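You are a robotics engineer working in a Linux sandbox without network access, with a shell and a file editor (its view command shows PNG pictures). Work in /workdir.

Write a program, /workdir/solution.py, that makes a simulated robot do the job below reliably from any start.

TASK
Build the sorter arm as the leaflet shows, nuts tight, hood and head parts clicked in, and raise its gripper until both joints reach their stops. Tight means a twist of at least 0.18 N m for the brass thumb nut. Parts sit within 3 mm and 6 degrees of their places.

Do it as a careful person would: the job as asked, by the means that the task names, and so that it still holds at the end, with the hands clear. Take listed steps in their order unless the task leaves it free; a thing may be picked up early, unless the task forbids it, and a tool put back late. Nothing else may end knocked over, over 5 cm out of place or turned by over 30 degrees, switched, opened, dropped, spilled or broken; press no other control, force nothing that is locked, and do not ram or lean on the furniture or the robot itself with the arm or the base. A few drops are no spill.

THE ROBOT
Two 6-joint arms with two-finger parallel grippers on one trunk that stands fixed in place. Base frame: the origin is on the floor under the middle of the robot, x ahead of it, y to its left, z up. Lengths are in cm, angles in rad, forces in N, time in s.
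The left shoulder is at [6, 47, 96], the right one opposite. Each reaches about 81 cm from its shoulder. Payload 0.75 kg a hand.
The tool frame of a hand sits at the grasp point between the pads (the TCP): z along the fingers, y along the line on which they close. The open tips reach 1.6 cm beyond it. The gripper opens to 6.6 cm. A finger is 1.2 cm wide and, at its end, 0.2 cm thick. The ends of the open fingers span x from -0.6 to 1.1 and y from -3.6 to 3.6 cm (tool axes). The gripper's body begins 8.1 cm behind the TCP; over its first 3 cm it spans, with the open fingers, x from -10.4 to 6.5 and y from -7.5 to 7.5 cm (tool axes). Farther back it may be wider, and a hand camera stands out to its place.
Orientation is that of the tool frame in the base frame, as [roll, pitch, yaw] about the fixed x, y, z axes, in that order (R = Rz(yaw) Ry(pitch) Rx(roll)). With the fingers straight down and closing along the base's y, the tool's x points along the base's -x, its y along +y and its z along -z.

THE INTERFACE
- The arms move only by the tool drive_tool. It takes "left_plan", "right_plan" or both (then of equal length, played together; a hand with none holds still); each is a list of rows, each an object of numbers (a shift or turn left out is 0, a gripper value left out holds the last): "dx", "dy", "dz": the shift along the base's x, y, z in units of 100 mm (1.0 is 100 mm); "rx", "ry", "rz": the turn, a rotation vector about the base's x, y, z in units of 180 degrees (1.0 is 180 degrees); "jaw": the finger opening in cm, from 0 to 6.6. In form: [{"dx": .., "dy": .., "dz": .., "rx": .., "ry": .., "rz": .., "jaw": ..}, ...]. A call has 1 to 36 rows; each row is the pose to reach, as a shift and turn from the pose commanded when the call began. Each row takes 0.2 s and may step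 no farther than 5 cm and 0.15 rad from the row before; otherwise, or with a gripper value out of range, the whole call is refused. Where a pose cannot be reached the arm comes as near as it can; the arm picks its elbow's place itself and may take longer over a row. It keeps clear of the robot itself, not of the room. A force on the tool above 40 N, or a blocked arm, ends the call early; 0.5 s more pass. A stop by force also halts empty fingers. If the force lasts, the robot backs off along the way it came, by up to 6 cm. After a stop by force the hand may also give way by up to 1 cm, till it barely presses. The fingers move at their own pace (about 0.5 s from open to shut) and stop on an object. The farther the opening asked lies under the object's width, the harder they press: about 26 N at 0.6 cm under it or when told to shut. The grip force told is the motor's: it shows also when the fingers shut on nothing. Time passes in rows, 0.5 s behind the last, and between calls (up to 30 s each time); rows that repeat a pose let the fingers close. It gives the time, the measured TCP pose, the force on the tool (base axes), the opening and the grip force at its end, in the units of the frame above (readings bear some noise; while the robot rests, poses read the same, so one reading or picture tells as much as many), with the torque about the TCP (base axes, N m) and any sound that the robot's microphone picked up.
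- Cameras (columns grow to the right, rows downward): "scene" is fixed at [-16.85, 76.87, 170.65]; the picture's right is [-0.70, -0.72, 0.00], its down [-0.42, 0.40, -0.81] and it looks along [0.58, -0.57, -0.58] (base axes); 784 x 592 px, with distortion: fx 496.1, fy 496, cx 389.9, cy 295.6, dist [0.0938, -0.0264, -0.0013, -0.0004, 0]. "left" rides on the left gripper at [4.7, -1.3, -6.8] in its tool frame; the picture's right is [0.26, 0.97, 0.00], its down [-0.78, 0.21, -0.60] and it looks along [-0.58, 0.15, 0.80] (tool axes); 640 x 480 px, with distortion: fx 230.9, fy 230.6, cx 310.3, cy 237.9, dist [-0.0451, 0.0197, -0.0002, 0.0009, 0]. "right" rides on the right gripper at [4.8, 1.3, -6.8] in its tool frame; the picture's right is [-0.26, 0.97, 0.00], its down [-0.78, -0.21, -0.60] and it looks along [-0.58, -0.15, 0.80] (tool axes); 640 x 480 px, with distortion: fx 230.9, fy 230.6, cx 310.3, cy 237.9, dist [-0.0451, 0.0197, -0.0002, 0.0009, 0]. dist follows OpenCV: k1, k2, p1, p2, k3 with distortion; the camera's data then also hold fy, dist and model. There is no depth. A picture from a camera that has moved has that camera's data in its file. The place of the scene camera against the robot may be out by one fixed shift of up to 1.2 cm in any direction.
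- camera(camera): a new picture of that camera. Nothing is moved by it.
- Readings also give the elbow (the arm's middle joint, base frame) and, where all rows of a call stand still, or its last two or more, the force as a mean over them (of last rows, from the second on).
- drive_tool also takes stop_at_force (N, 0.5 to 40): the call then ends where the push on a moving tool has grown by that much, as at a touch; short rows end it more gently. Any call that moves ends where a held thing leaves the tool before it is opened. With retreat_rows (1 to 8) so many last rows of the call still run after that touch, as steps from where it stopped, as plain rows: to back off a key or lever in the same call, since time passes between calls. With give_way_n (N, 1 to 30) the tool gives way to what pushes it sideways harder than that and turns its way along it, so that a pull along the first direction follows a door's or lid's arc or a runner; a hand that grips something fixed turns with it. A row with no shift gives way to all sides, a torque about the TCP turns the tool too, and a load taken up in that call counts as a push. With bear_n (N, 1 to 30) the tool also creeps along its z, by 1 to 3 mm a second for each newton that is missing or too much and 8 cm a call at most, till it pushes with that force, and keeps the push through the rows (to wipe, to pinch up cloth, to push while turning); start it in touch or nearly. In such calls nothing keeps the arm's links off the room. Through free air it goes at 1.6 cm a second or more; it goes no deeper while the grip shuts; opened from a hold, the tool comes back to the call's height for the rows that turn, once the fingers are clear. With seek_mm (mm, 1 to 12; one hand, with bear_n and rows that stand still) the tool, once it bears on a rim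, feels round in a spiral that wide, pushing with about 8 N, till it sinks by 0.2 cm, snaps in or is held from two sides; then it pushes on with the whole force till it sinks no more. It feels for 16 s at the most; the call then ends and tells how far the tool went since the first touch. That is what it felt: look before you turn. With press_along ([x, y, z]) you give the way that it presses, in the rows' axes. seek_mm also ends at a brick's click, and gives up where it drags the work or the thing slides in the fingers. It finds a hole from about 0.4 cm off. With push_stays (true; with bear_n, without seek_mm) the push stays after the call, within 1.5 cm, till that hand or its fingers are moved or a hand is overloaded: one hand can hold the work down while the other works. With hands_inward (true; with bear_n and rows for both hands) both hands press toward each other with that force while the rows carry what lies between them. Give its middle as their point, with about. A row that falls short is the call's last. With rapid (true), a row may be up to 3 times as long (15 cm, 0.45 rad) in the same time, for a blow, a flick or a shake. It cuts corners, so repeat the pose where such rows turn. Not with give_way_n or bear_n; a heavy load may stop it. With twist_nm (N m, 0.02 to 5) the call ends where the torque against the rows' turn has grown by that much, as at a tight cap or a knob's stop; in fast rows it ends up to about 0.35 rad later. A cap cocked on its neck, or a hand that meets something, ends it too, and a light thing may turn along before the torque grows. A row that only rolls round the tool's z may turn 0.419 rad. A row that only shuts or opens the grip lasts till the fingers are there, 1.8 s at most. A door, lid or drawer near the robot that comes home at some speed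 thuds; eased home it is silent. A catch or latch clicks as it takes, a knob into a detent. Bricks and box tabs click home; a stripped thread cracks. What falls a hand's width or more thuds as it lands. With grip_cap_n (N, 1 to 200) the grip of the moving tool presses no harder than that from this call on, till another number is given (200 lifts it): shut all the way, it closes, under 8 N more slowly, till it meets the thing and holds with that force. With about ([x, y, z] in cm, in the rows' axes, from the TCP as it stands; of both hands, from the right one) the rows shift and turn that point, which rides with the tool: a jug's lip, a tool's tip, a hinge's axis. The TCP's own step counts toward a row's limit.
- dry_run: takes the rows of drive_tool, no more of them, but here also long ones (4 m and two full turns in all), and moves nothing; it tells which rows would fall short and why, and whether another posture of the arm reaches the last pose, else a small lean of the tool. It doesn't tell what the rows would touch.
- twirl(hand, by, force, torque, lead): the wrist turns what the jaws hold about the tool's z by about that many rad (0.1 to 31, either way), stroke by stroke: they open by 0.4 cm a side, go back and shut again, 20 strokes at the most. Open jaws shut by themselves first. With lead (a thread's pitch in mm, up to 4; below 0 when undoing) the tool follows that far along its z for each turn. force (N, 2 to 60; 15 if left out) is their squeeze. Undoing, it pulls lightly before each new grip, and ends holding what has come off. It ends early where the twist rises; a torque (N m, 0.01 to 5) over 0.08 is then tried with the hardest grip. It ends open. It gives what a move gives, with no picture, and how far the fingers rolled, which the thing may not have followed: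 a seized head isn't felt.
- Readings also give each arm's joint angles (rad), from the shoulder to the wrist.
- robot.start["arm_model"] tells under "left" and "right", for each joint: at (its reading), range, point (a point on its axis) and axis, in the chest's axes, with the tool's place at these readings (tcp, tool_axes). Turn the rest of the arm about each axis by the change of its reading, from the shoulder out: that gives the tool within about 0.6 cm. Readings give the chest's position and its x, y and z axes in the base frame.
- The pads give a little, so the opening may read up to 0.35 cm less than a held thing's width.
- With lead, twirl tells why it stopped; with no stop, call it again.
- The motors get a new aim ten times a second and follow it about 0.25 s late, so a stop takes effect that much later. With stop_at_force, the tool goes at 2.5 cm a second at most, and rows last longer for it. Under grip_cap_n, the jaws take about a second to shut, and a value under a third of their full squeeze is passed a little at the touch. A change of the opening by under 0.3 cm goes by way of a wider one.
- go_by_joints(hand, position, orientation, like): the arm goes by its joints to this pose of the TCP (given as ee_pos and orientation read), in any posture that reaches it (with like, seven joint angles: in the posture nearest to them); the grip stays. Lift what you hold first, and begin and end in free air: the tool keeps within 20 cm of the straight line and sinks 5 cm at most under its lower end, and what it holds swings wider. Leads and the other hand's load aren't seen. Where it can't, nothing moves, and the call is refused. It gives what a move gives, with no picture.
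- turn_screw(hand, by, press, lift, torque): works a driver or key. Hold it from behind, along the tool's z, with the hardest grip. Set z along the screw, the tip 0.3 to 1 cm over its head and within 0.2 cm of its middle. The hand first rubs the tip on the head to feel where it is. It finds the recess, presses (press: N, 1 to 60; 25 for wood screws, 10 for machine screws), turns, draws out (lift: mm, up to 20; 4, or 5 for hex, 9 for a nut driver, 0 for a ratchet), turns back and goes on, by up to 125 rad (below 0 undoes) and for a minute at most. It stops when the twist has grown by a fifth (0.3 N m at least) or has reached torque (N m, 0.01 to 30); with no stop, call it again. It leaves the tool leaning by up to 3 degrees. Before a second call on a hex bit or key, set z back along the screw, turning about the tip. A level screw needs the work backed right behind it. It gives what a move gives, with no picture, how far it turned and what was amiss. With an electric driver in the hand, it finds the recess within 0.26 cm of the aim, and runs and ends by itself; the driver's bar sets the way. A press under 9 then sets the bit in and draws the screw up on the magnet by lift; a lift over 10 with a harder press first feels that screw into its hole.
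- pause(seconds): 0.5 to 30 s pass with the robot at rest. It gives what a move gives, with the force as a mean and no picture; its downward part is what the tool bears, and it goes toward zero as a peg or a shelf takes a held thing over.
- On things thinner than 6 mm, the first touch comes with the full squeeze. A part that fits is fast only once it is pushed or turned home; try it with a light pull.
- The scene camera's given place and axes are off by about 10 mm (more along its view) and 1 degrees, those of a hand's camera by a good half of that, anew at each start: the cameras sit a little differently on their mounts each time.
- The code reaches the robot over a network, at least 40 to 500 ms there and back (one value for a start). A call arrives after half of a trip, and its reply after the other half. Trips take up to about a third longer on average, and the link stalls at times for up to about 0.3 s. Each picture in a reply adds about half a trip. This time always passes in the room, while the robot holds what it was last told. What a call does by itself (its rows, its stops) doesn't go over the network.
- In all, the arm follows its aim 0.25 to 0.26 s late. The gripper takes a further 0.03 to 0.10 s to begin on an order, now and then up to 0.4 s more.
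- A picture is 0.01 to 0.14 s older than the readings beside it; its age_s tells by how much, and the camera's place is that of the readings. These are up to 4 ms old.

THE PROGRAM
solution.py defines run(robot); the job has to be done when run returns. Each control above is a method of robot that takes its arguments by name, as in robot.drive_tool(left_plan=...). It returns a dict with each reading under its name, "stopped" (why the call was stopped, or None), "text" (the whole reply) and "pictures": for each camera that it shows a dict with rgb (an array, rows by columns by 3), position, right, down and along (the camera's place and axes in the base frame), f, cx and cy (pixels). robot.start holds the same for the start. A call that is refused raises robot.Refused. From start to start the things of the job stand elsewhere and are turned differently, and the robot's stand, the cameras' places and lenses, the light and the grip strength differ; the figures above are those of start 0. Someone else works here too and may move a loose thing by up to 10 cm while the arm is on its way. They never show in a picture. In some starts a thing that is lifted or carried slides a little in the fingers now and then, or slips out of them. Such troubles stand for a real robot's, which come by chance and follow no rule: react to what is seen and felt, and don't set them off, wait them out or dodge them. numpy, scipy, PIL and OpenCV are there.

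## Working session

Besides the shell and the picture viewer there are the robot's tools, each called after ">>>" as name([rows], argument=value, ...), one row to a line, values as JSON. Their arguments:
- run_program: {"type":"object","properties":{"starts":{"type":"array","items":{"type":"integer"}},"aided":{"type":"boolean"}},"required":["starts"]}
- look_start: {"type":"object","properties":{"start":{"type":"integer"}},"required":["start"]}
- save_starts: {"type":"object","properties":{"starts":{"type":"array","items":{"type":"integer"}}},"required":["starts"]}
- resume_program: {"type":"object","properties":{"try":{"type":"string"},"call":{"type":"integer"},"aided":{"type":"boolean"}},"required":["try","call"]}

Start 0 reads:
t: 0.0
left_ee_pos: [30.97, 17.01, 108.53]
left_orientation: [3.129, -0.011, 3.138]
left_wrist_force: [-0.5, -0.1, 0.3]
left_torque: [0.04, 0.02, -0.01]
left_finger_gap: 6.61
left_gripper_force: 0.0
left_joint angles: [0.876, 0.122, 0.0, 1.335, 0.002, 1.702, 0.873]
left_elbow: [11.73, 39.52, 125.24]
right_ee_pos: [32.2, -14.36, 100.35]
right_orientation: [-3.135, -0.01, -3.136]
right_wrist_force: [-0.3, 0.6, 0.3]
right_torque: [0.01, 0.01, 0.0]
right_finger_gap: 6.58
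right_gripper_force: 0.1
right_joint angles: [0.894, 0.218, 0.0, 1.475, 0.003, 1.461, 0.887]
right_elbow: [13.6, -37.52, 123.88]
chest position: [0.0, -0.02, 96.01]
chest axes: [[1.0, 0.0, 0.0], [0.0, 1.0, 0.0], [0.0, 0.0, 1.0]]
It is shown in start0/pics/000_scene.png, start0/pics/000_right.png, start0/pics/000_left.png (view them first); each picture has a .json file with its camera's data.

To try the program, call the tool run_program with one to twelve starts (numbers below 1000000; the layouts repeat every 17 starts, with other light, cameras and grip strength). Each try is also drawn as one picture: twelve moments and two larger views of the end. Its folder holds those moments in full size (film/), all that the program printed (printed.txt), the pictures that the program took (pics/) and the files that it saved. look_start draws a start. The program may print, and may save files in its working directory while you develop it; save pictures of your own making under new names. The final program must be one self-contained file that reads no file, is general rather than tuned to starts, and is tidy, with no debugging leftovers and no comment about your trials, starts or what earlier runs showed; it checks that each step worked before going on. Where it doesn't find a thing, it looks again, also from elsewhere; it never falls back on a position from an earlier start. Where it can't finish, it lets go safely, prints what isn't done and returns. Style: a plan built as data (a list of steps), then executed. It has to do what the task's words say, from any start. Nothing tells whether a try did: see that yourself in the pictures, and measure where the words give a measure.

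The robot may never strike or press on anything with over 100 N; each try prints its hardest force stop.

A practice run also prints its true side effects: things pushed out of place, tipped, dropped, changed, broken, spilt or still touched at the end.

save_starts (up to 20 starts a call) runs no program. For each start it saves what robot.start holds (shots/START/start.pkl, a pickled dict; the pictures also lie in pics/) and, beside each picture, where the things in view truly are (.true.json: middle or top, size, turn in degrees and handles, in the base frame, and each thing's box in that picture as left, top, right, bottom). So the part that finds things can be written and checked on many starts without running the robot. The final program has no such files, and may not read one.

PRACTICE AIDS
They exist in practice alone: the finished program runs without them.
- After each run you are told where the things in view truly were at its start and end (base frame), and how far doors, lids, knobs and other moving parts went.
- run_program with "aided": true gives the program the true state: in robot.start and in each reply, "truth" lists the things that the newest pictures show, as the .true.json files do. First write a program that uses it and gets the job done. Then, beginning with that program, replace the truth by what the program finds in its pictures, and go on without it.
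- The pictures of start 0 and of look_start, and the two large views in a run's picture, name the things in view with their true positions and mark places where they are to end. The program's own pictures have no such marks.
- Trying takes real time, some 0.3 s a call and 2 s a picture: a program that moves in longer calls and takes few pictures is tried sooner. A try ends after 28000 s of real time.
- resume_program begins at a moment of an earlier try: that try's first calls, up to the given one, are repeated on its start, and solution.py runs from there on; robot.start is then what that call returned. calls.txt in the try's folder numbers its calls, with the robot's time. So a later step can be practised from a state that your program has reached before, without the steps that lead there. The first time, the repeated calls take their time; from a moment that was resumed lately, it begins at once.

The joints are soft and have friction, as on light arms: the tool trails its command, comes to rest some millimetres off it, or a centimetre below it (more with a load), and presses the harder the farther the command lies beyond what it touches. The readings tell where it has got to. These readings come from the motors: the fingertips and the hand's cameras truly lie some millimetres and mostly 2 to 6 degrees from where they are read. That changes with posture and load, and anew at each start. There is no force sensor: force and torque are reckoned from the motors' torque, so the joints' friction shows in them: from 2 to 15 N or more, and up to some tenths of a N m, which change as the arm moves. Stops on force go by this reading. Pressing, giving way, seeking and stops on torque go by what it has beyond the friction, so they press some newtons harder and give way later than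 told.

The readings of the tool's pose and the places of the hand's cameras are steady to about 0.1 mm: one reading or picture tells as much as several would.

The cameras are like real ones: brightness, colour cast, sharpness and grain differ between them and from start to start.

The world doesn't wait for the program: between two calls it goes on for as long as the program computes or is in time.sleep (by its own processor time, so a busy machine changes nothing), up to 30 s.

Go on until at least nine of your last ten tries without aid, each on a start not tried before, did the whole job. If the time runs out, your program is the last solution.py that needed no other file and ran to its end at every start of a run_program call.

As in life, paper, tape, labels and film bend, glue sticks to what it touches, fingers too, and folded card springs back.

```bash
cd /workdir; ls -laR . | head -60; cat start0/pics/*.json | head -150
```

```text
.:
total 16
drwxr-xr-x  4 agent agent 4096 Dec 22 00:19 .
drwxr-xr-x 22 root  root  4096 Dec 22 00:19 ..
drwxr-xr-x  2 agent agent 4096 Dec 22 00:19 pics
drwxr-xr-x  3 agent agent 4096 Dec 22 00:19 start0

./pics:
total 8
drwxr-xr-x 2 agent agent 4096 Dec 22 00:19 .
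drwxr-xr-x 4 agent agent 4096 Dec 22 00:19 ..

./start0:
total 12
drwxr-xr-x 3 agent agent 4096 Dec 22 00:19 .
drwxr-xr-x 4 agent agent 4096 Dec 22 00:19 ..
drwxr-xr-x 2 agent agent 4096 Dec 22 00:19 pics

./start0/pics:
total 1356
drwxr-xr-x 2 agent agent   4096 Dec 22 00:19 .
drwxr-xr-x 3 agent agent   4096 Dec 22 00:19 ..
-rw-r--r-- 1 agent agent    273 Jan  1  1970 000_left.json
-rw-r--r-- 1 agent agent 387403 Jan  1  1970 000_left.png
-rw-r--r-- 1 agent agent    275 Jan  1  1970 000_right.json
-rw-r--r-- 1 agent agent 374446 Jan  1  1970 000_right.png
-rw-r--r-- 1 agent agent    278 Jan  1  1970 000_scene.json
-rw-r--r-- 1 agent agent 599328 Jan  1  1970 000_scene.png
{"position": [26.24, 15.73, 115.37], "right": [-0.2524, 0.9675, 0.0128], "down": [0.783, 0.1965, 0.5902], "along": [0.5686, 0.159, -0.8071], "f": 230.9, "cx": 310.3, "cy": 237.9, "fy": 230.6, "dist": [-0.0451, 0.0197, -0.0002, 0.0009, 0], "model": "radial", "age_s": 0.042}{"position": [27.46, -13.14, 107.11], "right": [0.2521, 0.9677, -0.0106], "down": [0.7828, -0.1975, 0.5901], "along": [0.569, -0.157, -0.8073], "f": 230.9, "cx": 310.3, "cy": 237.9, "fy": 230.6, "dist": [-0.0451, 0.0197, -0.0002, 0.0009, 0], "model": "radial", "age_s": 0.02}{"position": [-16.85, 76.87, 170.65], "right": [-0.6952, -0.7188, 0.0], "down": [-0.4182, 0.4045, -0.8133], "along": [0.5846, -0.5654, -0.5819], "f": 496.1, "cx": 389.9, "cy": 295.6, "fy": 496.0, "dist": [0.0938, -0.0264, -0.0013, -0.0004, 0], "model": "radial", "age_s": 0.103}
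```

View /workdir/start0/pics/000_scene.png

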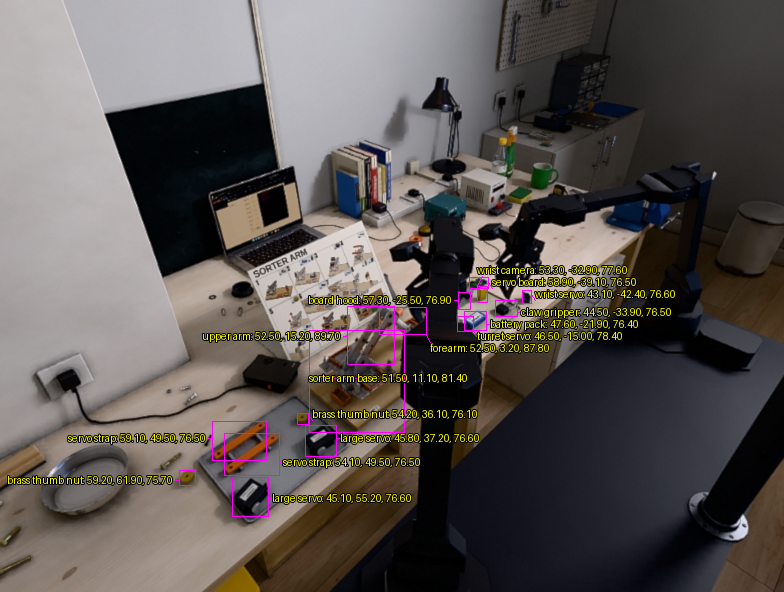

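View /workdir/start0/pics/000_right.png

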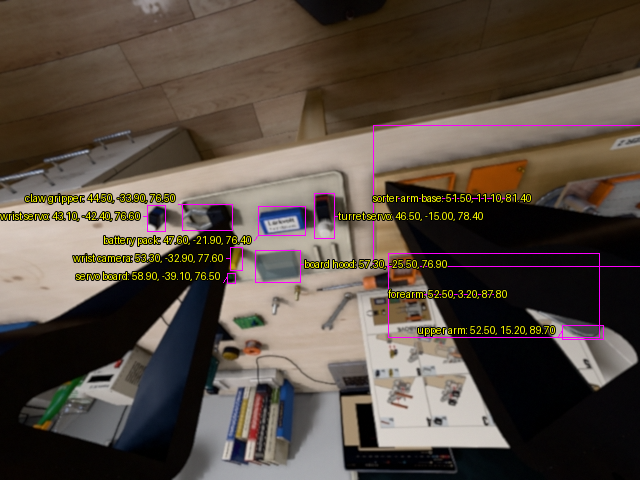

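View /workdir/start0/pics/000_left.png

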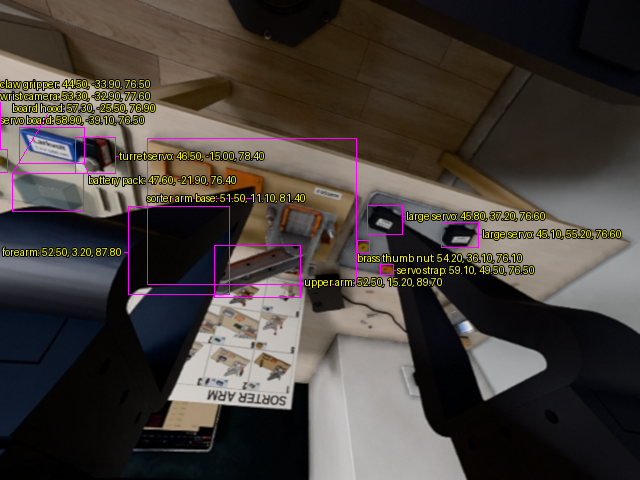

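>>> save_starts(starts=[0,1,2,3,4,5,6,7,8,9,10,11,12,13,14,15,16])

```text
shots/0: start.pkl, pics/000_scene.true.json, pics/000_right.true.json, pics/000_left.true.json
shots/1: start.pkl, pics/000_scene.true.json, pics/000_right.true.json, pics/000_left.true.json
shots/2: start.pkl, pics/000_scene.true.json, pics/000_right.true.json, pics/000_left.true.json
shots/3: start.pkl, pics/000_scene.true.json, pics/000_right.true.json, pics/000_left.true.json
shots/4: start.pkl, pics/000_scene.true.json, pics/000_right.true.json, pics/000_left.true.json
shots/5: start.pkl, pics/000_scene.true.json, pics/000_right.true.json, pics/000_left.true.json
shots/6: start.pkl, pics/000_scene.true.json, pics/000_right.true.json, pics/000_left.true.json
shots/7: start.pkl, pics/000_scene.true.json, pics/000_right.true.json, pics/000_left.true.json
shots/8: start.pkl, pics/000_scene.true.json, pics/000_right.true.json, pics/000_left.true.json
shots/9: start.pkl, pics/000_scene.true.json, pics/000_right.true.json, pics/000_left.true.json
shots/10: start.pkl, pics/000_scene.true.json, pics/000_right.true.json, pics/000_left.true.json
shots/11: start.pkl, pics/000_scene.true.json, pics/000_right.true.json, pics/000_left.true.json
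shots/12: start.pkl, pics/000_scene.true.json, pics/000_right.true.json, pics/000_left.true.json
shots/13: start.pkl, pics/000_scene.true.json, pics/000_right.true.json, pics/000_left.true.json
shots/14: start.pkl, pics/000_scene.true.json, pics/000_right.true.json, pics/000_left.true.json
shots/15: start.pkl, pics/000_scene.true.json, pics/000_right.true.json, pics/000_left.true.json
shots/16: start.pkl, pics/000_scene.true.json, pics/000_right.true.json, pics/000_left.true.json
```

>>> look_start(start=1)

```text
t: 0.0
left_ee_pos: [31.54, 15.96, 105.85]
left_orientation: [3.128, -0.011, 3.14]
left_wrist_force: [0.1, 0.1, 0.2]
left_torque: [0.02, 0.02, 0.01]
left_finger_gap: 6.61
left_gripper_force: 0.1
left_joint angles: [0.883, 0.155, 0.0, 1.377, 0.0, 1.625, 0.88]
left_elbow: [12.34, 39.12, 124.62]
right_ee_pos: [34.26, -7.96, 101.38]
right_orientation: [-3.128, -0.01, -3.137]
right_wrist_force: [0.1, -0.1, 0.4]
right_torque: [0.02, -0.01, -0.01]
right_finger_gap: 6.6
right_gripper_force: 0.1
right_joint angles: [0.944, 0.457, 0.0, 1.079, 0.0, 1.623, 0.939]
right_elbow: [17.01, -31.74, 120.19]
chest position: [-0.02, -0.01, 96.0]
chest axes: [[1.0, 0.0, 0.0], [0.0, 1.0, 0.0], [0.0, 0.0, 1.0]]
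pictures: runs/002_start1/pics/000_scene.png, runs/002_start1/pics/000_right.png, runs/002_start1/pics/000_left.png
```

```bash
cd /workdir; ls -R shots/0 runs | head -40; cat shots/0/pics/000_scene.true.json; python3 -c "
import pickle,pprint
d=pickle.load(open('shots/0/start.pkl','rb'))
for k,v in d.items():
    if k=='pictures':
        for c,p in v.items(): print(c,{a:(b if a!='rgb' else b.shape) for a,b in p.items()})
    else: print(k); pprint.pprint(v,width=200)
"; nproc; free -g; python3 --version; pip list 2>/dev/null
```

```text
runs:
002_start1

runs/002_start1:
pics

runs/002_start1/pics:
000_left.json
000_left.png
000_right.json
000_right.png
000_scene.json
000_scene.png

shots/0:
pics
start.pkl

shots/0/pics:
000_left.json
000_left.png
000_left.true.json
000_right.json
000_right.png
000_right.true.json
000_scene.json
000_scene.png
000_scene.true.json
{"time_s": 0.0, "things": [{"name": "sorter arm base", "centre": [51.5, 11.1, 81.4], "size": [36.5, 18.0, 12.8], "yaw": -90.0, "tilt": 0, "foot_top_z": [75.0, 87.8], "box": [309, 330, 404, 432]}, {"name": "large servo", "centre": [45.1, 55.2, 76.6], "size": [6.6, 5.2, 2.5], "yaw": 104.0, "tilt": 0, "foot_top_z": [75.4, 77.9], "box": [232, 477, 268, 516]}, {"name": "servo strap", "centre": [54.1, 49.5, 76.5], "size": [12.4, 1.8, 0.6], "yaw": -90.0, "tilt": 0, "foot_top_z": [76.2, 76.8], "box": [224, 433, 279, 475]}, {"name": "large servo", "centre": [45.8, 37.2, 76.6], "size": [6.6, 5.2, 2.5], "yaw": 84.0, "tilt": 0, "foot_top_z": [75.4, 77.9], "box": [305, 425, 336, 456]}, {"name": "servo strap", "centre": [59.1, 49.5, 76.5], "size": [12.4, 1.8, 0.6], "yaw": -90.0, "tilt": 0, "foot_top_z": [76.2, 76.8], "box": [212, 421, 266, 460]}, {"name": "turret servo", "centre": [46.5, -15.0, 78.4], "size": [2.2, 5.4, 6.0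], "yaw": -90.0, "tilt": 0, "foot_top_z": [75.4, 81.4], "box": [457, 316, 473, 331]}, {"name": "servo board", "centre": [58.9, -39.1, 76.5], "size": [6.0, 3.6, 1.6], "yaw": 91.0, "tilt": 13, "foot_top_z": [75.0, 77.9], "box": [469, 277, 488, 288]}, {"name": "battery pack", "centre": [47.6, -21.9, 76.4], "size": [7.0, 3.4, 2.0], "yaw": 89.0, "tilt": 0, "foot_top_z": [75.4, 77.4], "box": [464, 311, 486, 330]}, {"name": "brass thumb nut", "centre": [59.2, 61.9, 75.7], "size": [2.6, 2.6, 1.4], "yaw": -137.0, "tilt": 0, "foot_top_z": [75.0, 76.4], "box": [179, 470, 195, 485]}, {"name": "brass thumb nut", "centre": [54.2, 36.1, 76.1], "size": [2.6, 2.6, 1.4], "yaw": -117.0, "tilt": 0, "foot_top_z": [75.4, 76.8], "box": [297, 413, 308, 424]}, {"name": "board hood", "centre": [57.3, -25.5, 76.9], "size": [7.2, 4.8, 3.0], "yaw": -90.0, "tilt": 0, "foot_top_z": [75.4, 78.4], "box": [458, 292, 470, 309]}, {"name": "wrist servo", "centre": [43.1, -42.4, 76.6], "size": [1.5, 3.6, 3.2], "yaw": -125.0, "tilt": 0, "foot_top_z": [75.0, 78.2], "box": [522, 290, 531, 303]}, {"name": "wrist camera", "centre": [53.3, -32.9, 77.6], "size": [1.9, 2.6, 4.4], "yaw": -11.0, "tilt": 0, "foot_top_z": [75.4, 79.8], "box": [477, 286, 487, 302]}, {"name": "claw gripper", "centre": [44.5, -33.9, 76.5], "size": [7.1, 4.2, 2.2], "yaw": -95.0, "tilt": 0, "foot_top_z": [75.4, 77.6], "box": [495, 300, 517, 316]}, {"name": "upper arm", "centre": [52.5, 15.2, 89.7], "moves": "turns", "axis": [-1.0, 0.0, 0.0], "pivot": [52.5, 19.8, 85.8], "now": -0.0, "shut_open": [0.0, 30.0], "box": [347, 306, 394, 364]}, {"name": "forearm", "centre": [52.5, 3.2, 87.8], "moves": "turns", "axis": [-1.0, 0.0, 0.0], "pivot": [52.5, 9.8, 94.2], "now": -0.0, "shut_open": [0.0, 25.0], "box": [379, 307, 426, 334]}]}stopped
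None
text
('t: 0.0\n'
 'left_ee_pos: [30.97, 17.01, 108.53]\n'
 'left_orientation: [3.129, -0.011, 3.138]\n'
 'left_wrist_force: [-0.5, -0.1, 0.3]\n'
 'left_torque: [0.04, 0.02, -0.01]\n'
 'left_finger_gap: 6.61\n'
 'left_gripper_force: 0.0\n'
 'left_joint angles: [0.876, 0.122, 0.0, 1.335, 0.002, 1.702, 0.873]\n'
 'left_elbow: [11.73, 39.52, 125.24]\n'
 'right_ee_pos: [32.2, -14.36, 100.35]\n'
 'right_orientation: [-3.135, -0.01, -3.136]\n'
 'right_wrist_force: [-0.3, 0.6, 0.3]\n'
 'right_torque: [0.01, 0.01, 0.0]\n'
 'right_finger_gap: 6.58\n'
 'right_gripper_force: 0.1\n'
 'right_joint angles: [0.894, 0.218, 0.0, 1.475, 0.003, 1.461, 0.887]\n'
 'right_elbow: [13.6, -37.52, 123.88]\n'
 'chest position: [0.0, -0.02, 96.01]\n'
 'chest axes: [[1.0, 0.0, 0.0], [0.0, 1.0, 0.0], [0.0, 0.0, 1.0]]')
t
0.0
left_ee_pos
[30.97, 17.01, 108.53]
left_orientation
[3.129, -0.011, 3.138]
left_wrist_force
[-0.5, -0.1, 0.3]
left_torque
[0.04, 0.02, -0.01]
left_finger_gap
6.61
left_gripper_force
0.0
left_joint angles
[0.876, 0.122, 0.0, 1.335, 0.002, 1.702, 0.873]
left_elbow
[11.73, 39.52, 125.24]
right_ee_pos
[32.2, -14.36, 100.35]
right_orientation
[-3.135, -0.01, -3.136]
right_wrist_force
[-0.3, 0.6, 0.3]
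right_torque
[0.01, 0.01, 0.0]
right_finger_gap
6.58
right_gripper_force
0.1
right_joint angles
[0.894, 0.218, 0.0, 1.475, 0.003, 1.461, 0.887]
right_elbow
[13.6, -37.52, 123.88]
chest position
[0.0, -0.02, 96.01]
chest axes
[[1.0, 0.0, 0.0], [0.0, 1.0, 0.0], [0.0, 0.0, 1.0]]
scene {'position': array([-16.85,  76.87, 170.65]), 'right': array([-0.6952, -0.7188,  0.    ]), 'down': array([-0.4182,  0.4045, -0.8133]), 'along': array([ 0.5846, -0.5654, -0.5819]), 'f': 496.1, 'cx': 389.9, 'cy': 295.6, 'fy': 496.0, 'dist': array([ 0.0938, -0.0264, -0.0013, -0.0004,  0.    ]), 'model': 'radial', 'age_s': 0.103, 'rgb': (592, 784, 3)}
right {'position': array([ 27.46, -13.14, 107.11]), 'right': array([ 0.2521,  0.9677, -0.0106]), 'down': array([ 0.7828, -0.1975,  0.5901]), 'along': array([ 0.569 , -0.157 , -0.8073]), 'f': 230.9, 'cx': 310.3, 'cy': 237.9, 'fy': 230.6, 'dist': array([-0.0451,  0.0197, -0.0002,  0.0009,  0.    ]), 'model': 'radial', 'age_s': 0.02, 'rgb': (480, 640, 3)}
left {'position': array([ 26.24,  15.73, 115.37]), 'right': array([-0.2524,  0.9675,  0.0128]), 'down': array([0.783 , 0.1965, 0.5902]), 'along': array([ 0.5686,  0.159 , -0.8071]), 'f': 230.9, 'cx': 310.3, 'cy': 237.9, 'fy': 230.6, 'dist': array([-0.0451,  0.0197, -0.0002,  0.0009,  0.    ]), 'model': 'radial', 'age_s': 0.042, 'rgb': (480, 640, 3)}
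arm_model
{'left': {'at': [0.87598, 0.12165, 0.0, 1.33448, 0.0014, 1.7017, 0.87214],
          'axis': [[0.0, 0.0, -1.0], [0.7682, 0.6402, 0.0], [0.0, 0.0, 0.0], [0.7682, 0.6402, 0.0], [-0.636, 0.7632, -0.1145], [0.7683, 0.6401, -0.0014], [0.0114, -0.0115, 0.9999]],
          'point': [[6.0, 47.0, -4.8], [6.0, 47.0, 0.0], [6.0, 47.0, 0.0], [12.11, 39.66, 29.06], [24.83, 24.4, 31.35], [31.19, 16.77, 32.49], [31.07, 16.89, 22.02]],
          'range': [[-3.05433, 3.05433], [-1.81514, 1.22173], [0.0, 0.0], [0.03491, 3.10669], [-3.05433, 3.05433], [-1.8326, 2.19911], [-3.05433, 3.05433]],
          'slides': [False, False, False, False, False, False, False],
          'tcp': [30.97, 17.0, 12.52],
          'tool_axes': [[-0.9999, 0.0032, 0.0106], [0.0033, 0.9999, 0.0115], [-0.0106, 0.0115, -0.9999]]},
 'right': {'at': [0.89291, 0.21869, 0.0, 1.47498, 0.00367, 1.46032, 0.88715],
           'axis': [[0.0, 0.0, 1.0], [-0.7789, 0.6271, 0.0], [0.0, 0.0, 0.0], [-0.7789, 0.6271, 0.0], [0.6224, 0.773, -0.1225], [-0.7786, 0.6275, 0.0037], [-0.0107, -0.0073, -0.9999]],
           'point': [[6.0, -47.0, -4.81], [6.0, -47.0, 0.0], [6.0, -47.0, 0.0], [13.73, -37.4, 27.99], [26.18, -21.94, 25.54], [32.4, -14.21, 24.32], [32.29, -14.29, 13.84]],
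           'range': [[-3.05433, 3.05433], [-1.81514, 1.22173], [0.0, 0.0], [0.03491, 3.10669], [-3.05433, 3.05433], [-1.8326, 2.19911], [-3.05433, 3.05433]],
           'slides': [False, False, False, False, False, False, False],
           'tcp': [32.19, -14.36, 4.35],
           'tool_axes': [[-0.9999, -0.0045, 0.0099], [-0.0045, 1.0, -0.0073], [-0.0099, -0.0073, -0.9999]]}}
2
               total        used        free      shared  buff/cache   available
Mem:               3           0           3           0           0           3
Swap:              0           0           0
Python 3.13.15
```

View /workdir/runs/002_start1/pics/000_scene.png

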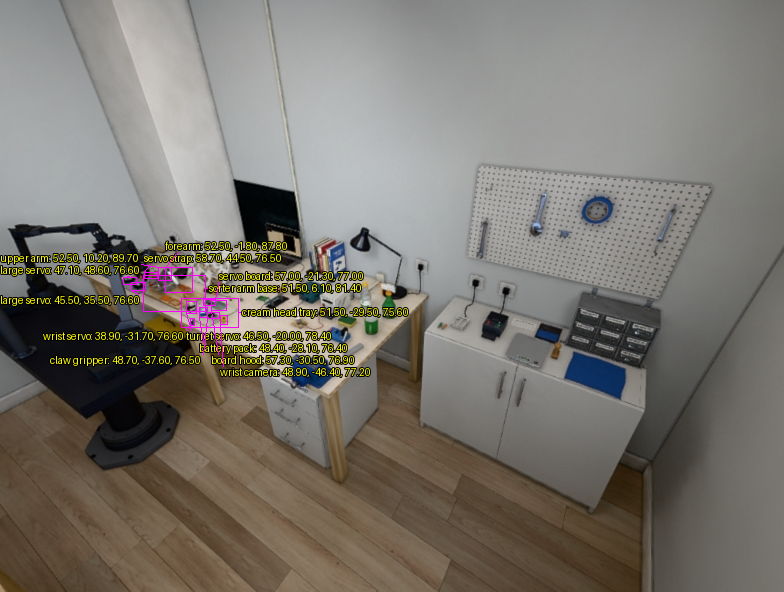

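```bash
cd /workdir; mkdir -p v; python3 -c "
from PIL import Image
ims=[Image.open(f'shots/{s}/pics/000_scene.png') for s in range(17)]
print([i.size for i in ims])
for k in range(2):
    W=Image.new('RGB',(3*640,3*483))
    for j,i in enumerate(ims[k*9:k*9+9]): W.paste(i.resize((640,483)),((j%3)*640,(j//3)*483))
    W.save(f'v/sc{k}.png')
"
```

```text
[(784, 592), (784, 592), (784, 592), (784, 592), (784, 592), (784, 592), (784, 592), (784, 592), (784, 592), (784, 592), (784, 592), (784, 592), (784, 592), (784, 592), (784, 592), (784, 592), (784, 592)]
```

View /workdir/v/sc0.png

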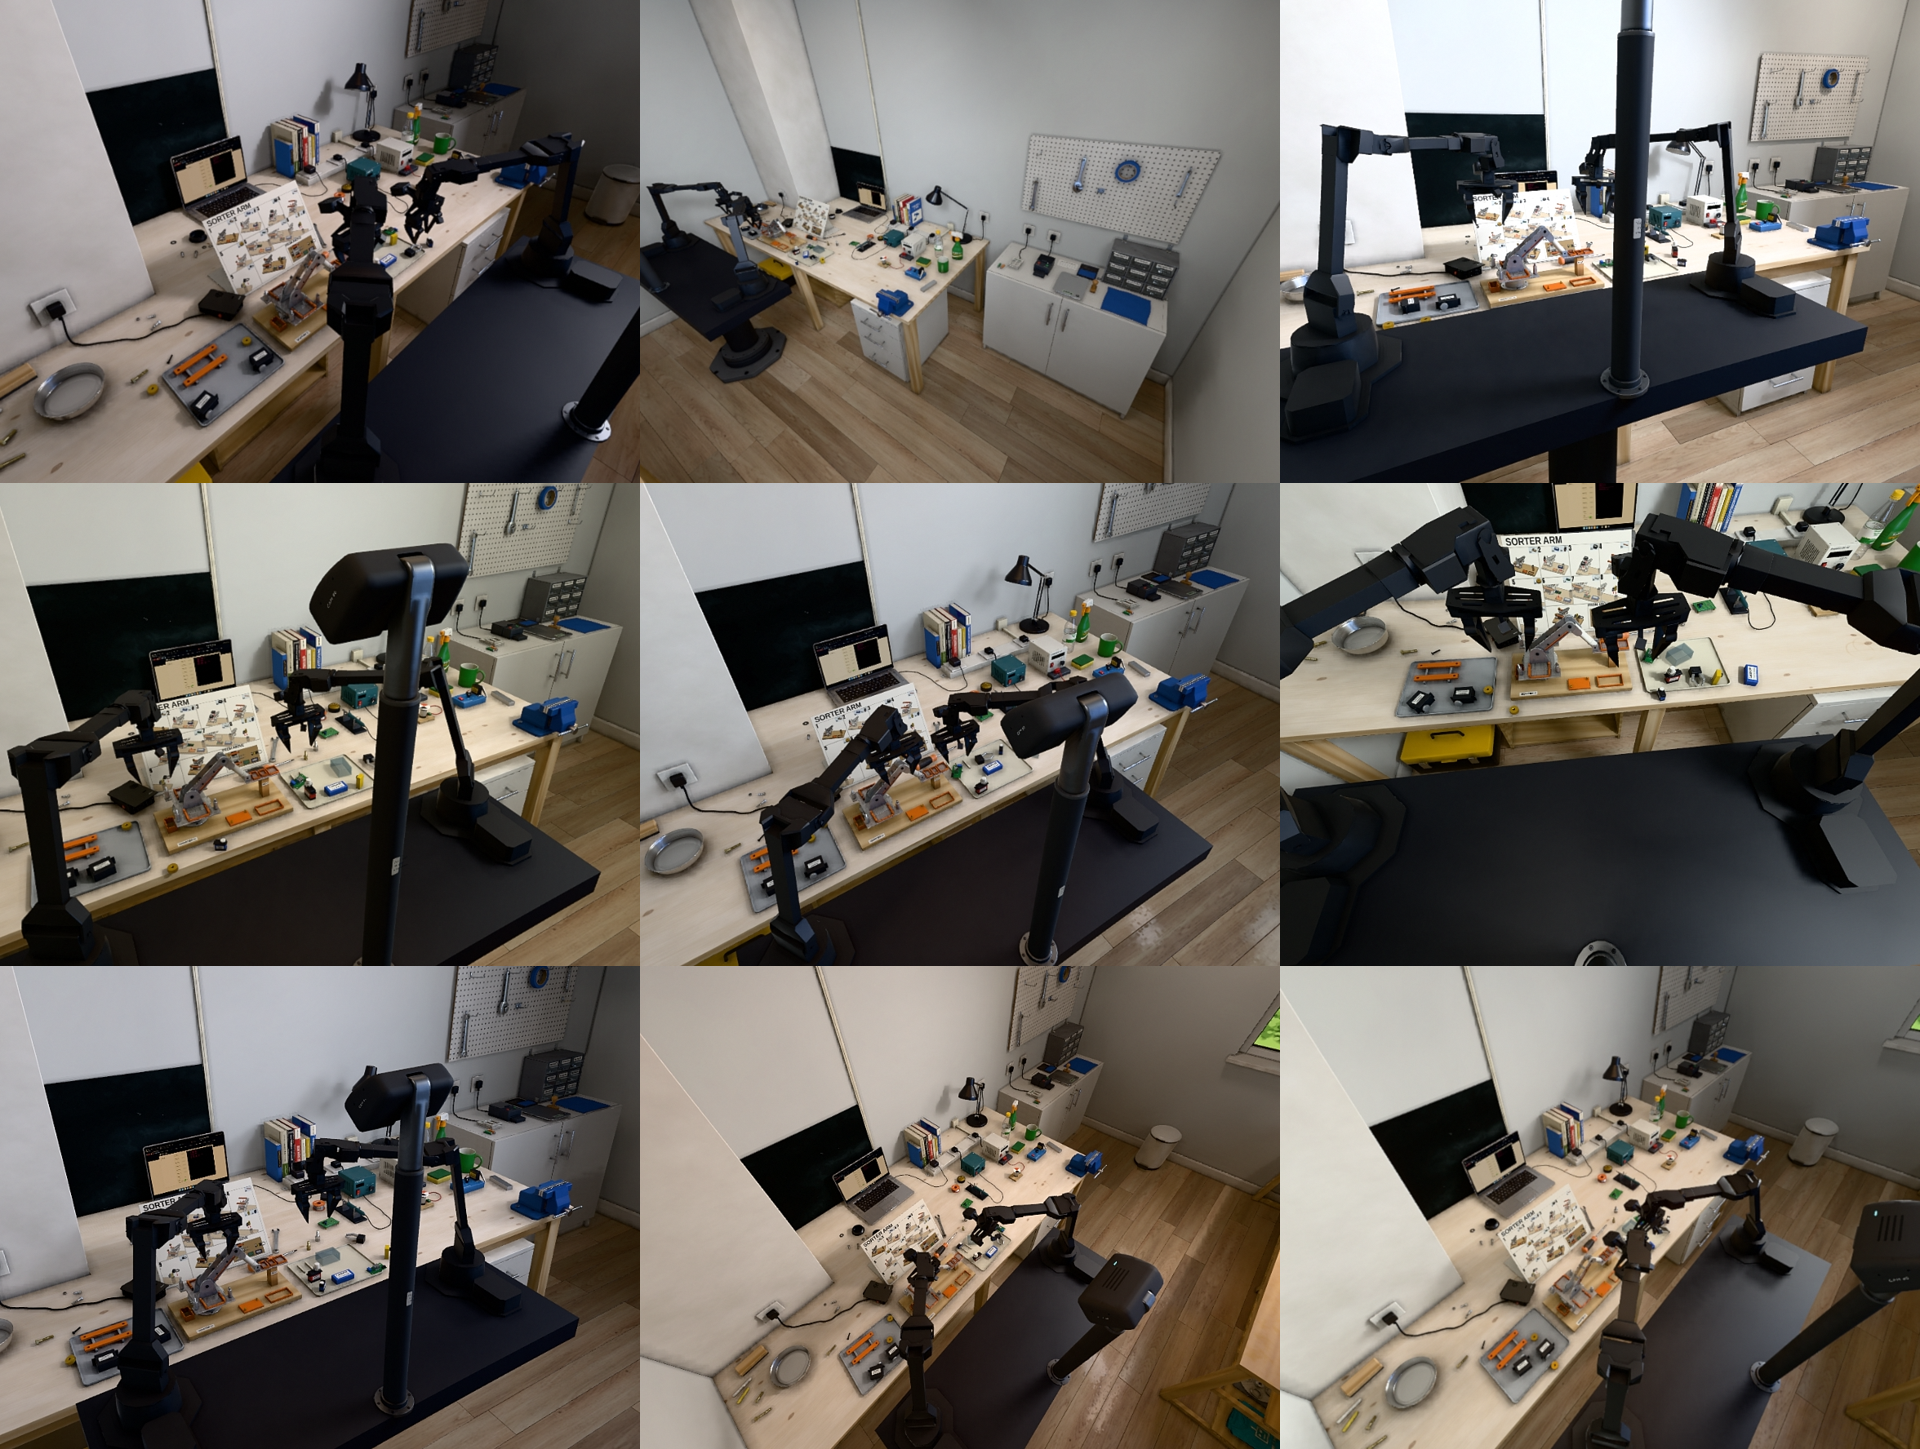

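View /workdir/v/sc1.png

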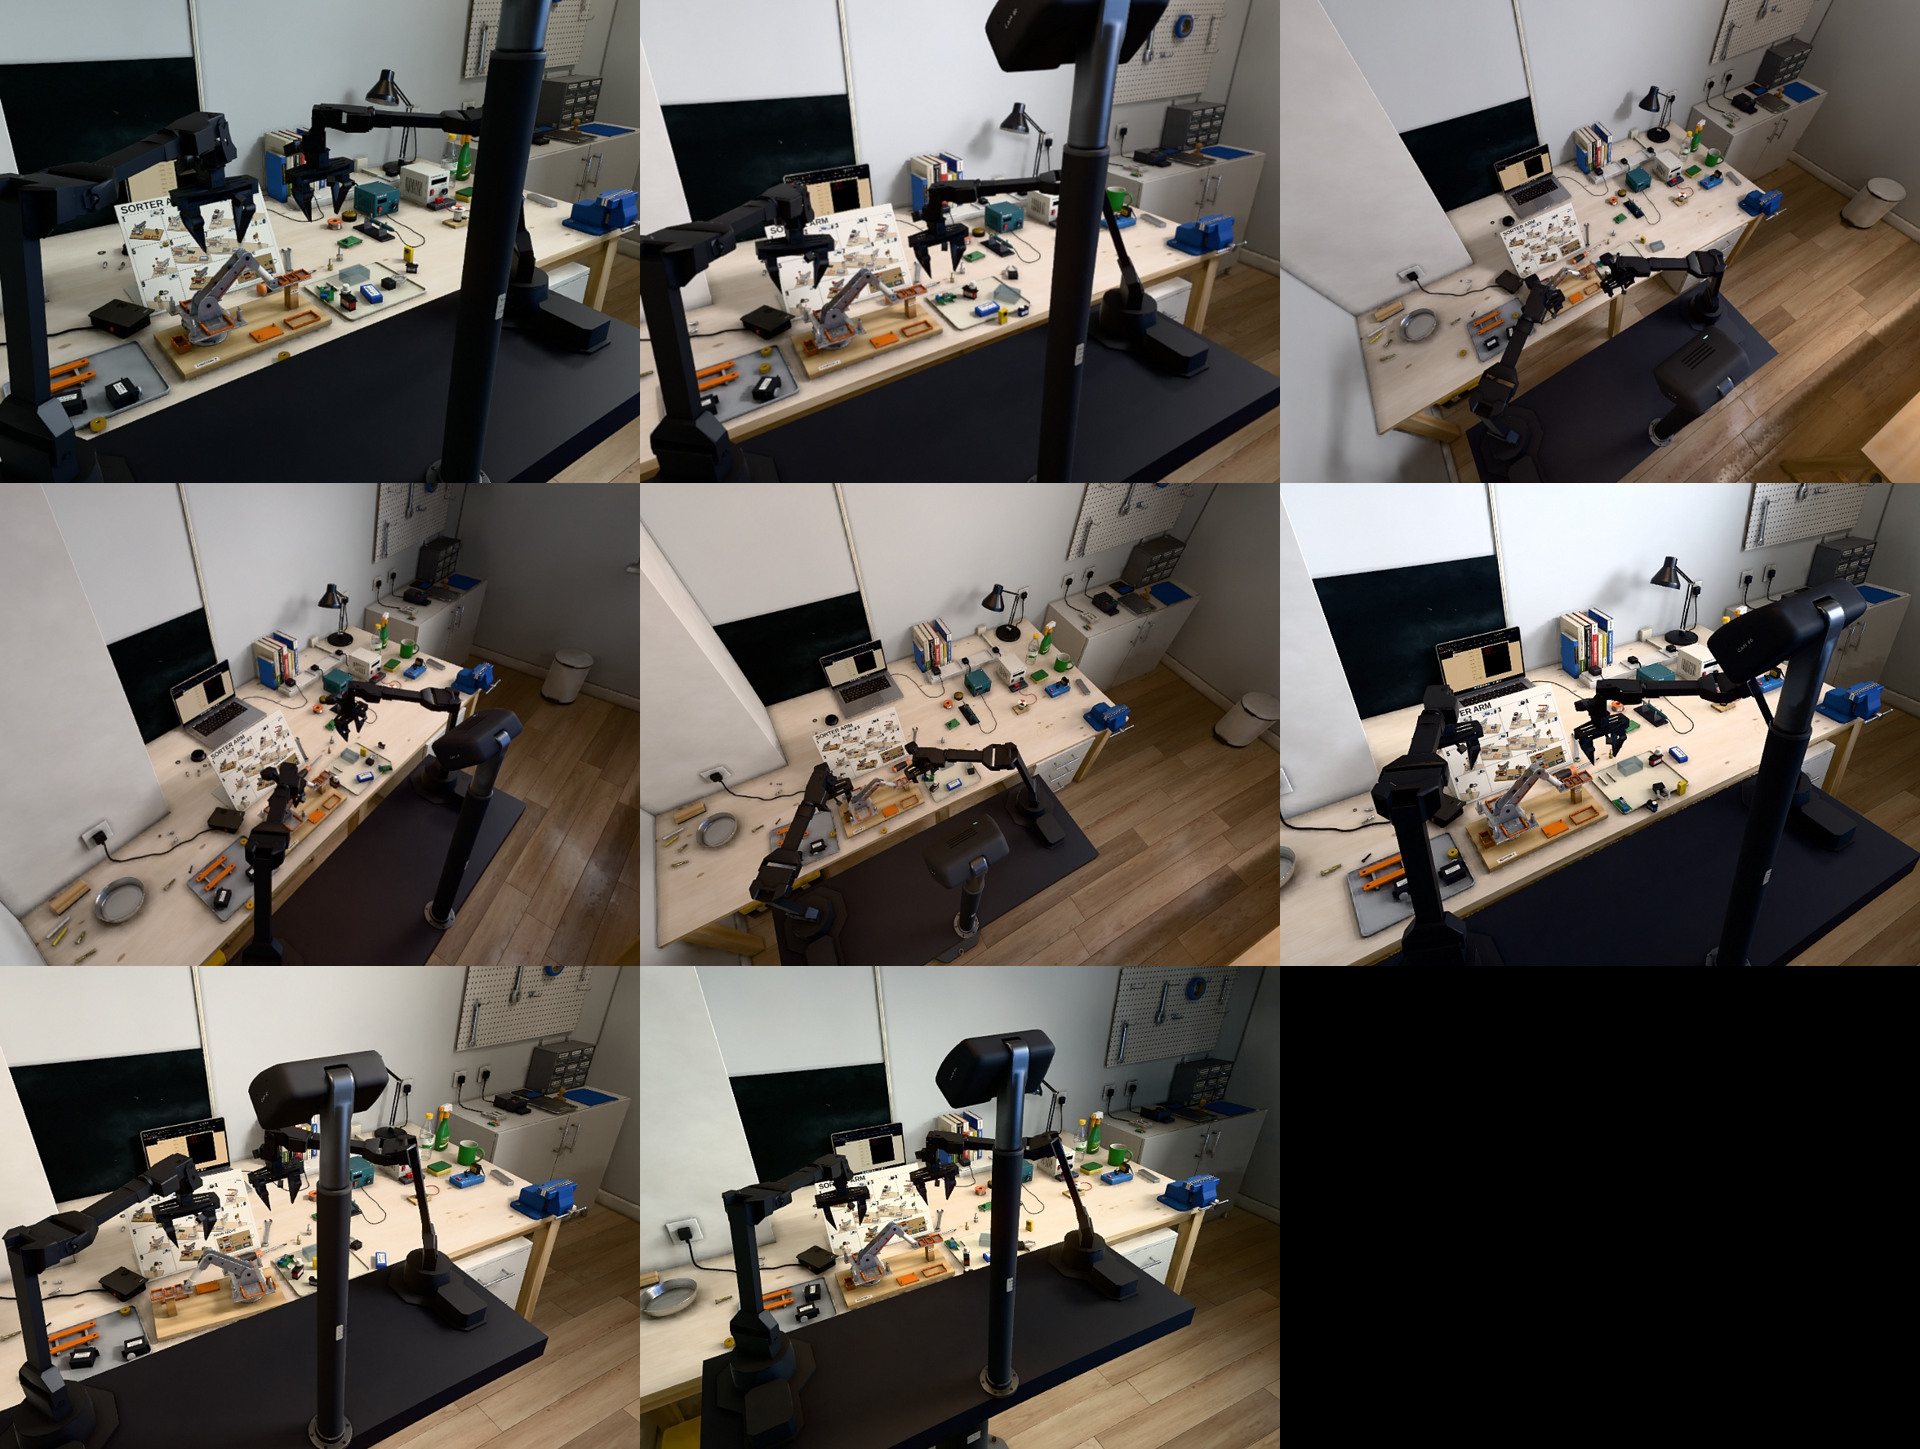

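```bash
mkdir -p /workdir/dev; cd /workdir; cat > dev/xlib.py <<'E'
import numpy as np, pickle, time, math, os
from scipy.spatial.transform import Rotation as Rot
DOWN=np.array([[-1.,0,0],[0,1,0],[0,0,-1]])
def rz(a): return Rot.from_rotvec([0,0,a]).as_matrix()
def ry(a): return Rot.from_rotvec([0,a,0]).as_matrix()
def rx(a): return Rot.from_rotvec([a,0,0]).as_matrix()
D=np.radians
LOG=[]
def slim(r):
    return {k:v for k,v in r.items() if k not in('text','arm_model')}
class H:
    def __init__(s,robot,side):
        s.r=robot;s.side=side;s.last=robot.start
        s.p,s.R=s.read(); s.jaw=6.6
    def read(s):
        return np.array(s.last[s.side+'_ee_pos']),Rot.from_euler('xyz',s.last[s.side+'_orientation']).as_matrix()
    def go(s,p=None,R=None,jaw=None,step=3.0,astep=0.12,hold=0,n=None,quiet=False,**kw):
        p=s.p if p is None else np.array(p,float); R=s.R if R is None else R
        dp=p-s.p; rv=Rot.from_matrix(R@s.R.T).as_rotvec()
        N=n or max(1,int(math.ceil(max(np.linalg.norm(dp)/step,np.linalg.norm(rv)/astep))))
        if jaw is not None: s.jaw=jaw
        fr=[(i+1)/N for i in range(N)]+[1]*hold
        f0=0
        while fr:
            ch,fr=fr[:36],fr[36:]
            rows=[dict(zip(('dx','dy','dz','rx','ry','rz'),map(float,np.r_[dp*(f-f0)/10,rv*(f-f0)/np.pi]))) for f in ch]
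            if jaw is not None:
                for r_ in rows: r_['jaw']=s.jaw
            f0=ch[-1]
            s.last=s.r.drive_tool(**{s.side+'_plan':rows},**kw)
            if s.last['stopped']: break
        s.p,s.R=p,R
        if not quiet or s.last['stopped']: s.show()
        if s.last['stopped']: s.p,s.R=s.read()
        return s.last
    def show(s):
        q,Q=s.read();L=s.last;k=s.side
        print(k,'t',L['t'],'cmd',s.p.round(2),'err',(q-s.p).round(2),np.degrees(Rot.from_matrix(Q@s.R.T).as_rotvec()).round(1),'F',L[k+'_wrist_force'],'T',L[k+'_torque'],'gap',L[k+'_finger_gap'],L[k+'_gripper_force'],'stop',L['stopped'],'pics',list(L.get('pictures',{})))
    def snap(s,name,cam=None):
        r=s.r.camera(camera=cam or s.side)
        d=slim(r); d['state']=slim({k:v for k,v in s.last.items() if k!='pictures'})
        pickle.dump(d,open(name+'.pkl','wb'))
        return r
CAM={'left':(np.array([4.7,-1.3,-6.8]),np.array([[0.26,0.97,0],[-0.78,0.21,-0.6],[-0.58,0.15,0.8]]).T),
     'right':(np.array([4.8,1.3,-6.8]),np.array([[-0.26,0.97,0],[-0.78,-0.21,-0.6],[-0.58,-0.15,0.8]]).T)}
def truth(robot,r=None):
    return (r or robot.start).get('truth')
E
cat > dev/e1.py <<'E'
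def run(robot):
    print(os.getcwd(), os.listdir('.'))
    print([a for a in dir(robot) if not a.startswith('_')])
    L=H(robot,'left');R=H(robot,'right')
    R.go([35,-35,105],DOWN)
    print(R.last['text']); print(R.last.keys())
    for i,(p,pit) in enumerate([([50,11,108],45),([58,18,103],55),([58,4,103],55),([62,18,101],40),([62,4,101],40),([62,11,101],20)]):
        L.go(p,ry(-D(pit))@DOWN,hold=1)
        r=L.snap(f'leaf{i}')
    print(r['text']); print(r.keys()); print(r.get('truth'))
E
cat dev/xlib.py dev/e1.py > solution.py
```

```text
(no output)
```

>>> run_program(starts=[0], aided=true)

```text
start 0: the program ran to its end; ended at 12 s after 13 calls; force stops 0; side effects: none; picture: runs/003_start0/film.png
truly, at the start (base frame, cm): sorter arm base middle [51.5, 11.1, 81.4], turned -90.0 degrees; large servo middle [45.1, 55.2, 76.6], turned 104.0 degrees; servo strap middle [54.1, 49.5, 76.5], turned -90.0 degrees; large servo middle [45.8, 37.2, 76.6], turned 84.0 degrees; servo strap middle [59.1, 49.5, 76.5], turned -90.0 degrees; turret servo middle [46.5, -15.0, 78.4], turned -90.0 degrees; servo board middle [58.9, -39.1, 76.5], turned 91.0 degrees; battery pack middle [47.6, -21.9, 76.4], turned 89.0 degrees; brass thumb nut middle [59.2, 61.9, 75.7], turned -137.0 degrees; brass thumb nut middle [54.2, 36.1, 76.1], turned -117.0 degrees; board hood middle [57.3, -25.5, 76.9], turned -90.0 degrees; wrist servo middle [43.1, -42.4, 76.6], turned -125.0 degrees; wrist camera middle [53.3, -32.9, 77.6], turned -11.0 degrees; claw gripper middle [44.5, -33.9, 76.5], turned -95.0 degrees; upper arm middle [52.5, 15.2, 89.7], turned to -0.0 degrees (shut 0.0, open 30.0); forearm middle [52.5, 3.2, 87.8], turned to -0.0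 degrees (shut 0.0, open 25.0)
truly, at the end (base frame, cm): sorter arm base middle [51.5, 11.1, 81.4], turned -90.0 degrees; large servo middle [45.1, 55.2, 76.6], turned 104.0 degrees; servo strap middle [54.1, 49.5, 76.5], turned -90.0 degrees; large servo middle [45.8, 37.2, 76.6], turned 84.0 degrees; servo strap middle [59.1, 49.5, 76.5], turned -90.0 degrees; turret servo middle [46.5, -15.0, 78.4], turned -90.0 degrees; servo board middle [58.9, -39.1, 76.5], turned 91.0 degrees; battery pack middle [47.6, -21.9, 76.4], turned 89.0 degrees; brass thumb nut middle [59.2, 61.9, 75.7], turned -137.0 degrees; brass thumb nut middle [54.2, 36.1, 76.1], turned -117.0 degrees; board hood middle [57.3, -25.5, 76.9], turned -90.0 degrees; wrist servo middle [43.1, -42.4, 76.6], turned -125.0 degrees; wrist camera middle [53.3, -32.9, 77.6], turned -11.0 degrees; claw gripper middle [44.5, -33.9, 76.5], turned -95.0 degrees; upper arm middle [52.5, 15.2, 89.7], turned to -0.0 degrees (shut 0.0, open 30.0); forearm middle [52.5, 3.2, 87.8], turned to -0.0 degrees (shut 0.0, open 25.0)
truly, parts that move: upper arm turns from 0 (shut) to 30 (open) degrees: -0 at the start, -0 to -0 on the way, -0 at the end; forearm turns from 0 (shut) to 25 (open) degrees: -0 at the start, -0 to -0 on the way, -0 at the end
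, 2.1, -0.2] T [-0.03, -0.07, 0.0] gap 6.61 0.0 stop None pics []
left t 12.2 cmd [ 62.  11. 101.] err [-0.18 -0.49 -1.09] [  0.2 -16.3  -0.2] F [0.7, -0.5, -0.3] T [0.02, -0.03, 0.02] gap 6.61 0.1 stop None pics []
taken
dict_keys(['stopped', 'text', 'taken', 'truth', 'pictures'])
[{'name': 'sorter arm base', 'centre': [51.5, 11.1, 81.4], 'size': [36.5, 18.0, 12.8], 'yaw': -90.0, 'tilt': 0, 'foot_top_z': [75.0, 87.8]}, {'name': 'large servo', 'centre': [45.1, 55.2, 76.6], 'size': [6.6, 5.2, 2.5], 'yaw': 104.0, 'tilt': 0, 'foot_top_z': [75.4, 77.9]}, {'name': 'servo strap', 'centre': [54.1, 49.5, 76.5], 'size': [12.4, 1.8, 0.6], 'yaw': -90.0, 'tilt': 0, 'foot_top_z': [76.2, 76.8]}, {'name': 'large servo', 'centre': [45.8, 37.2, 76.6], 'size': [6.6, 5.2, 2.5], 'yaw': 84.0, 'tilt': 0, 'foot_top_z': [75.4, 77.9]}, {'name': 'servo strap', 'centre': [59.1, 49.5, 76.5], 'size': [12.4, 1.8, 0.6], 'yaw': -90.0, 'tilt': 0, 'foot_top_z': [76.2, 76.8]}, {'name': 'turret servo', 'centre': [46.5, -15.0, 78.4], 'size': [2.2, 5.4, 6.0], 'yaw': -90.0, 'tilt': 0, 'foot_top_z': [75.4, 81.4]}, {'name': 'servo board', 'centre': [58.9, -39.1, 76.5], 'size': [6.0, 3.6, 1.6], 'yaw': 91.0, 'tilt': 13, 'foot_top_z': [75.0, 77.9]}, {'name': 'battery pack', 'centre': [47.6, -21.9, 76.4], 'size': [7.0, 3.4, 2.0], 'yaw': 89.0, 'tilt': 0, 'foot_top_z': [75.4, 77.4]}, {'name': 'brass thumb nut', 'centre': [59.2, 61.9, 75.7], 'size': [2.6, 2.6, 1.4], 'yaw': -137.0, 'tilt': 0, 'foot_top_z': [75.0, 76.4]}, {'name': 'brass thumb nut', 'centre': [54.2, 36.1, 76.1], 'size': [2.6, 2.6, 1.4], 'yaw': -117.0, 'tilt': 0, 'foot_top_z': [75.4, 76.8]}, {'name': 'board hood', 'centre': [57.3, -25.5, 76.9], 'size': [7.2, 4.8, 3.0], 'yaw': -90.0, 'tilt': 0, 'foot_top_z': [75.4, 78.4]}, {'name': 'wrist servo', 'centre':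 [43.1, -42.4, 76.6], 'size': [1.5, 3.6, 3.2], 'yaw': -125.0, 'tilt': 0, 'foot_top_z': [75.0, 78.2]}, {'name': 'wrist camera', 'centre': [53.3, -32.9, 77.6], 'size': [1.9, 2.6, 4.4], 'yaw': -11.0, 'tilt': 0, 'foot_top_z': [75.4, 79.8]}, {'name': 'claw gripper', 'centre': [44.5, -33.9, 76.5], 'size': [7.1, 4.2, 2.2], 'yaw': -95.0, 'tilt': 0, 'foot_top_z': [75.4, 77.6]}, {'name': 'upper arm', 'centre': [52.5, 15.2, 89.7], 'moves': 'turns', 'axis': [-1.0, 0.0, 0.0], 'pivot': [52.5, 19.8, 85.8], 'now': -0.0, 'shut_open': [0.0, 30.0]}, {'name': 'forearm', 'centre': [52.5, 3.2, 87.8], 'moves': 'turns', 'axis': [-1.0, 0.0, 0.0], 'pivot': [52.5, 9.8, 94.2], 'now': -0.0, 'shut_open': [0.0, 25.0]}]
```

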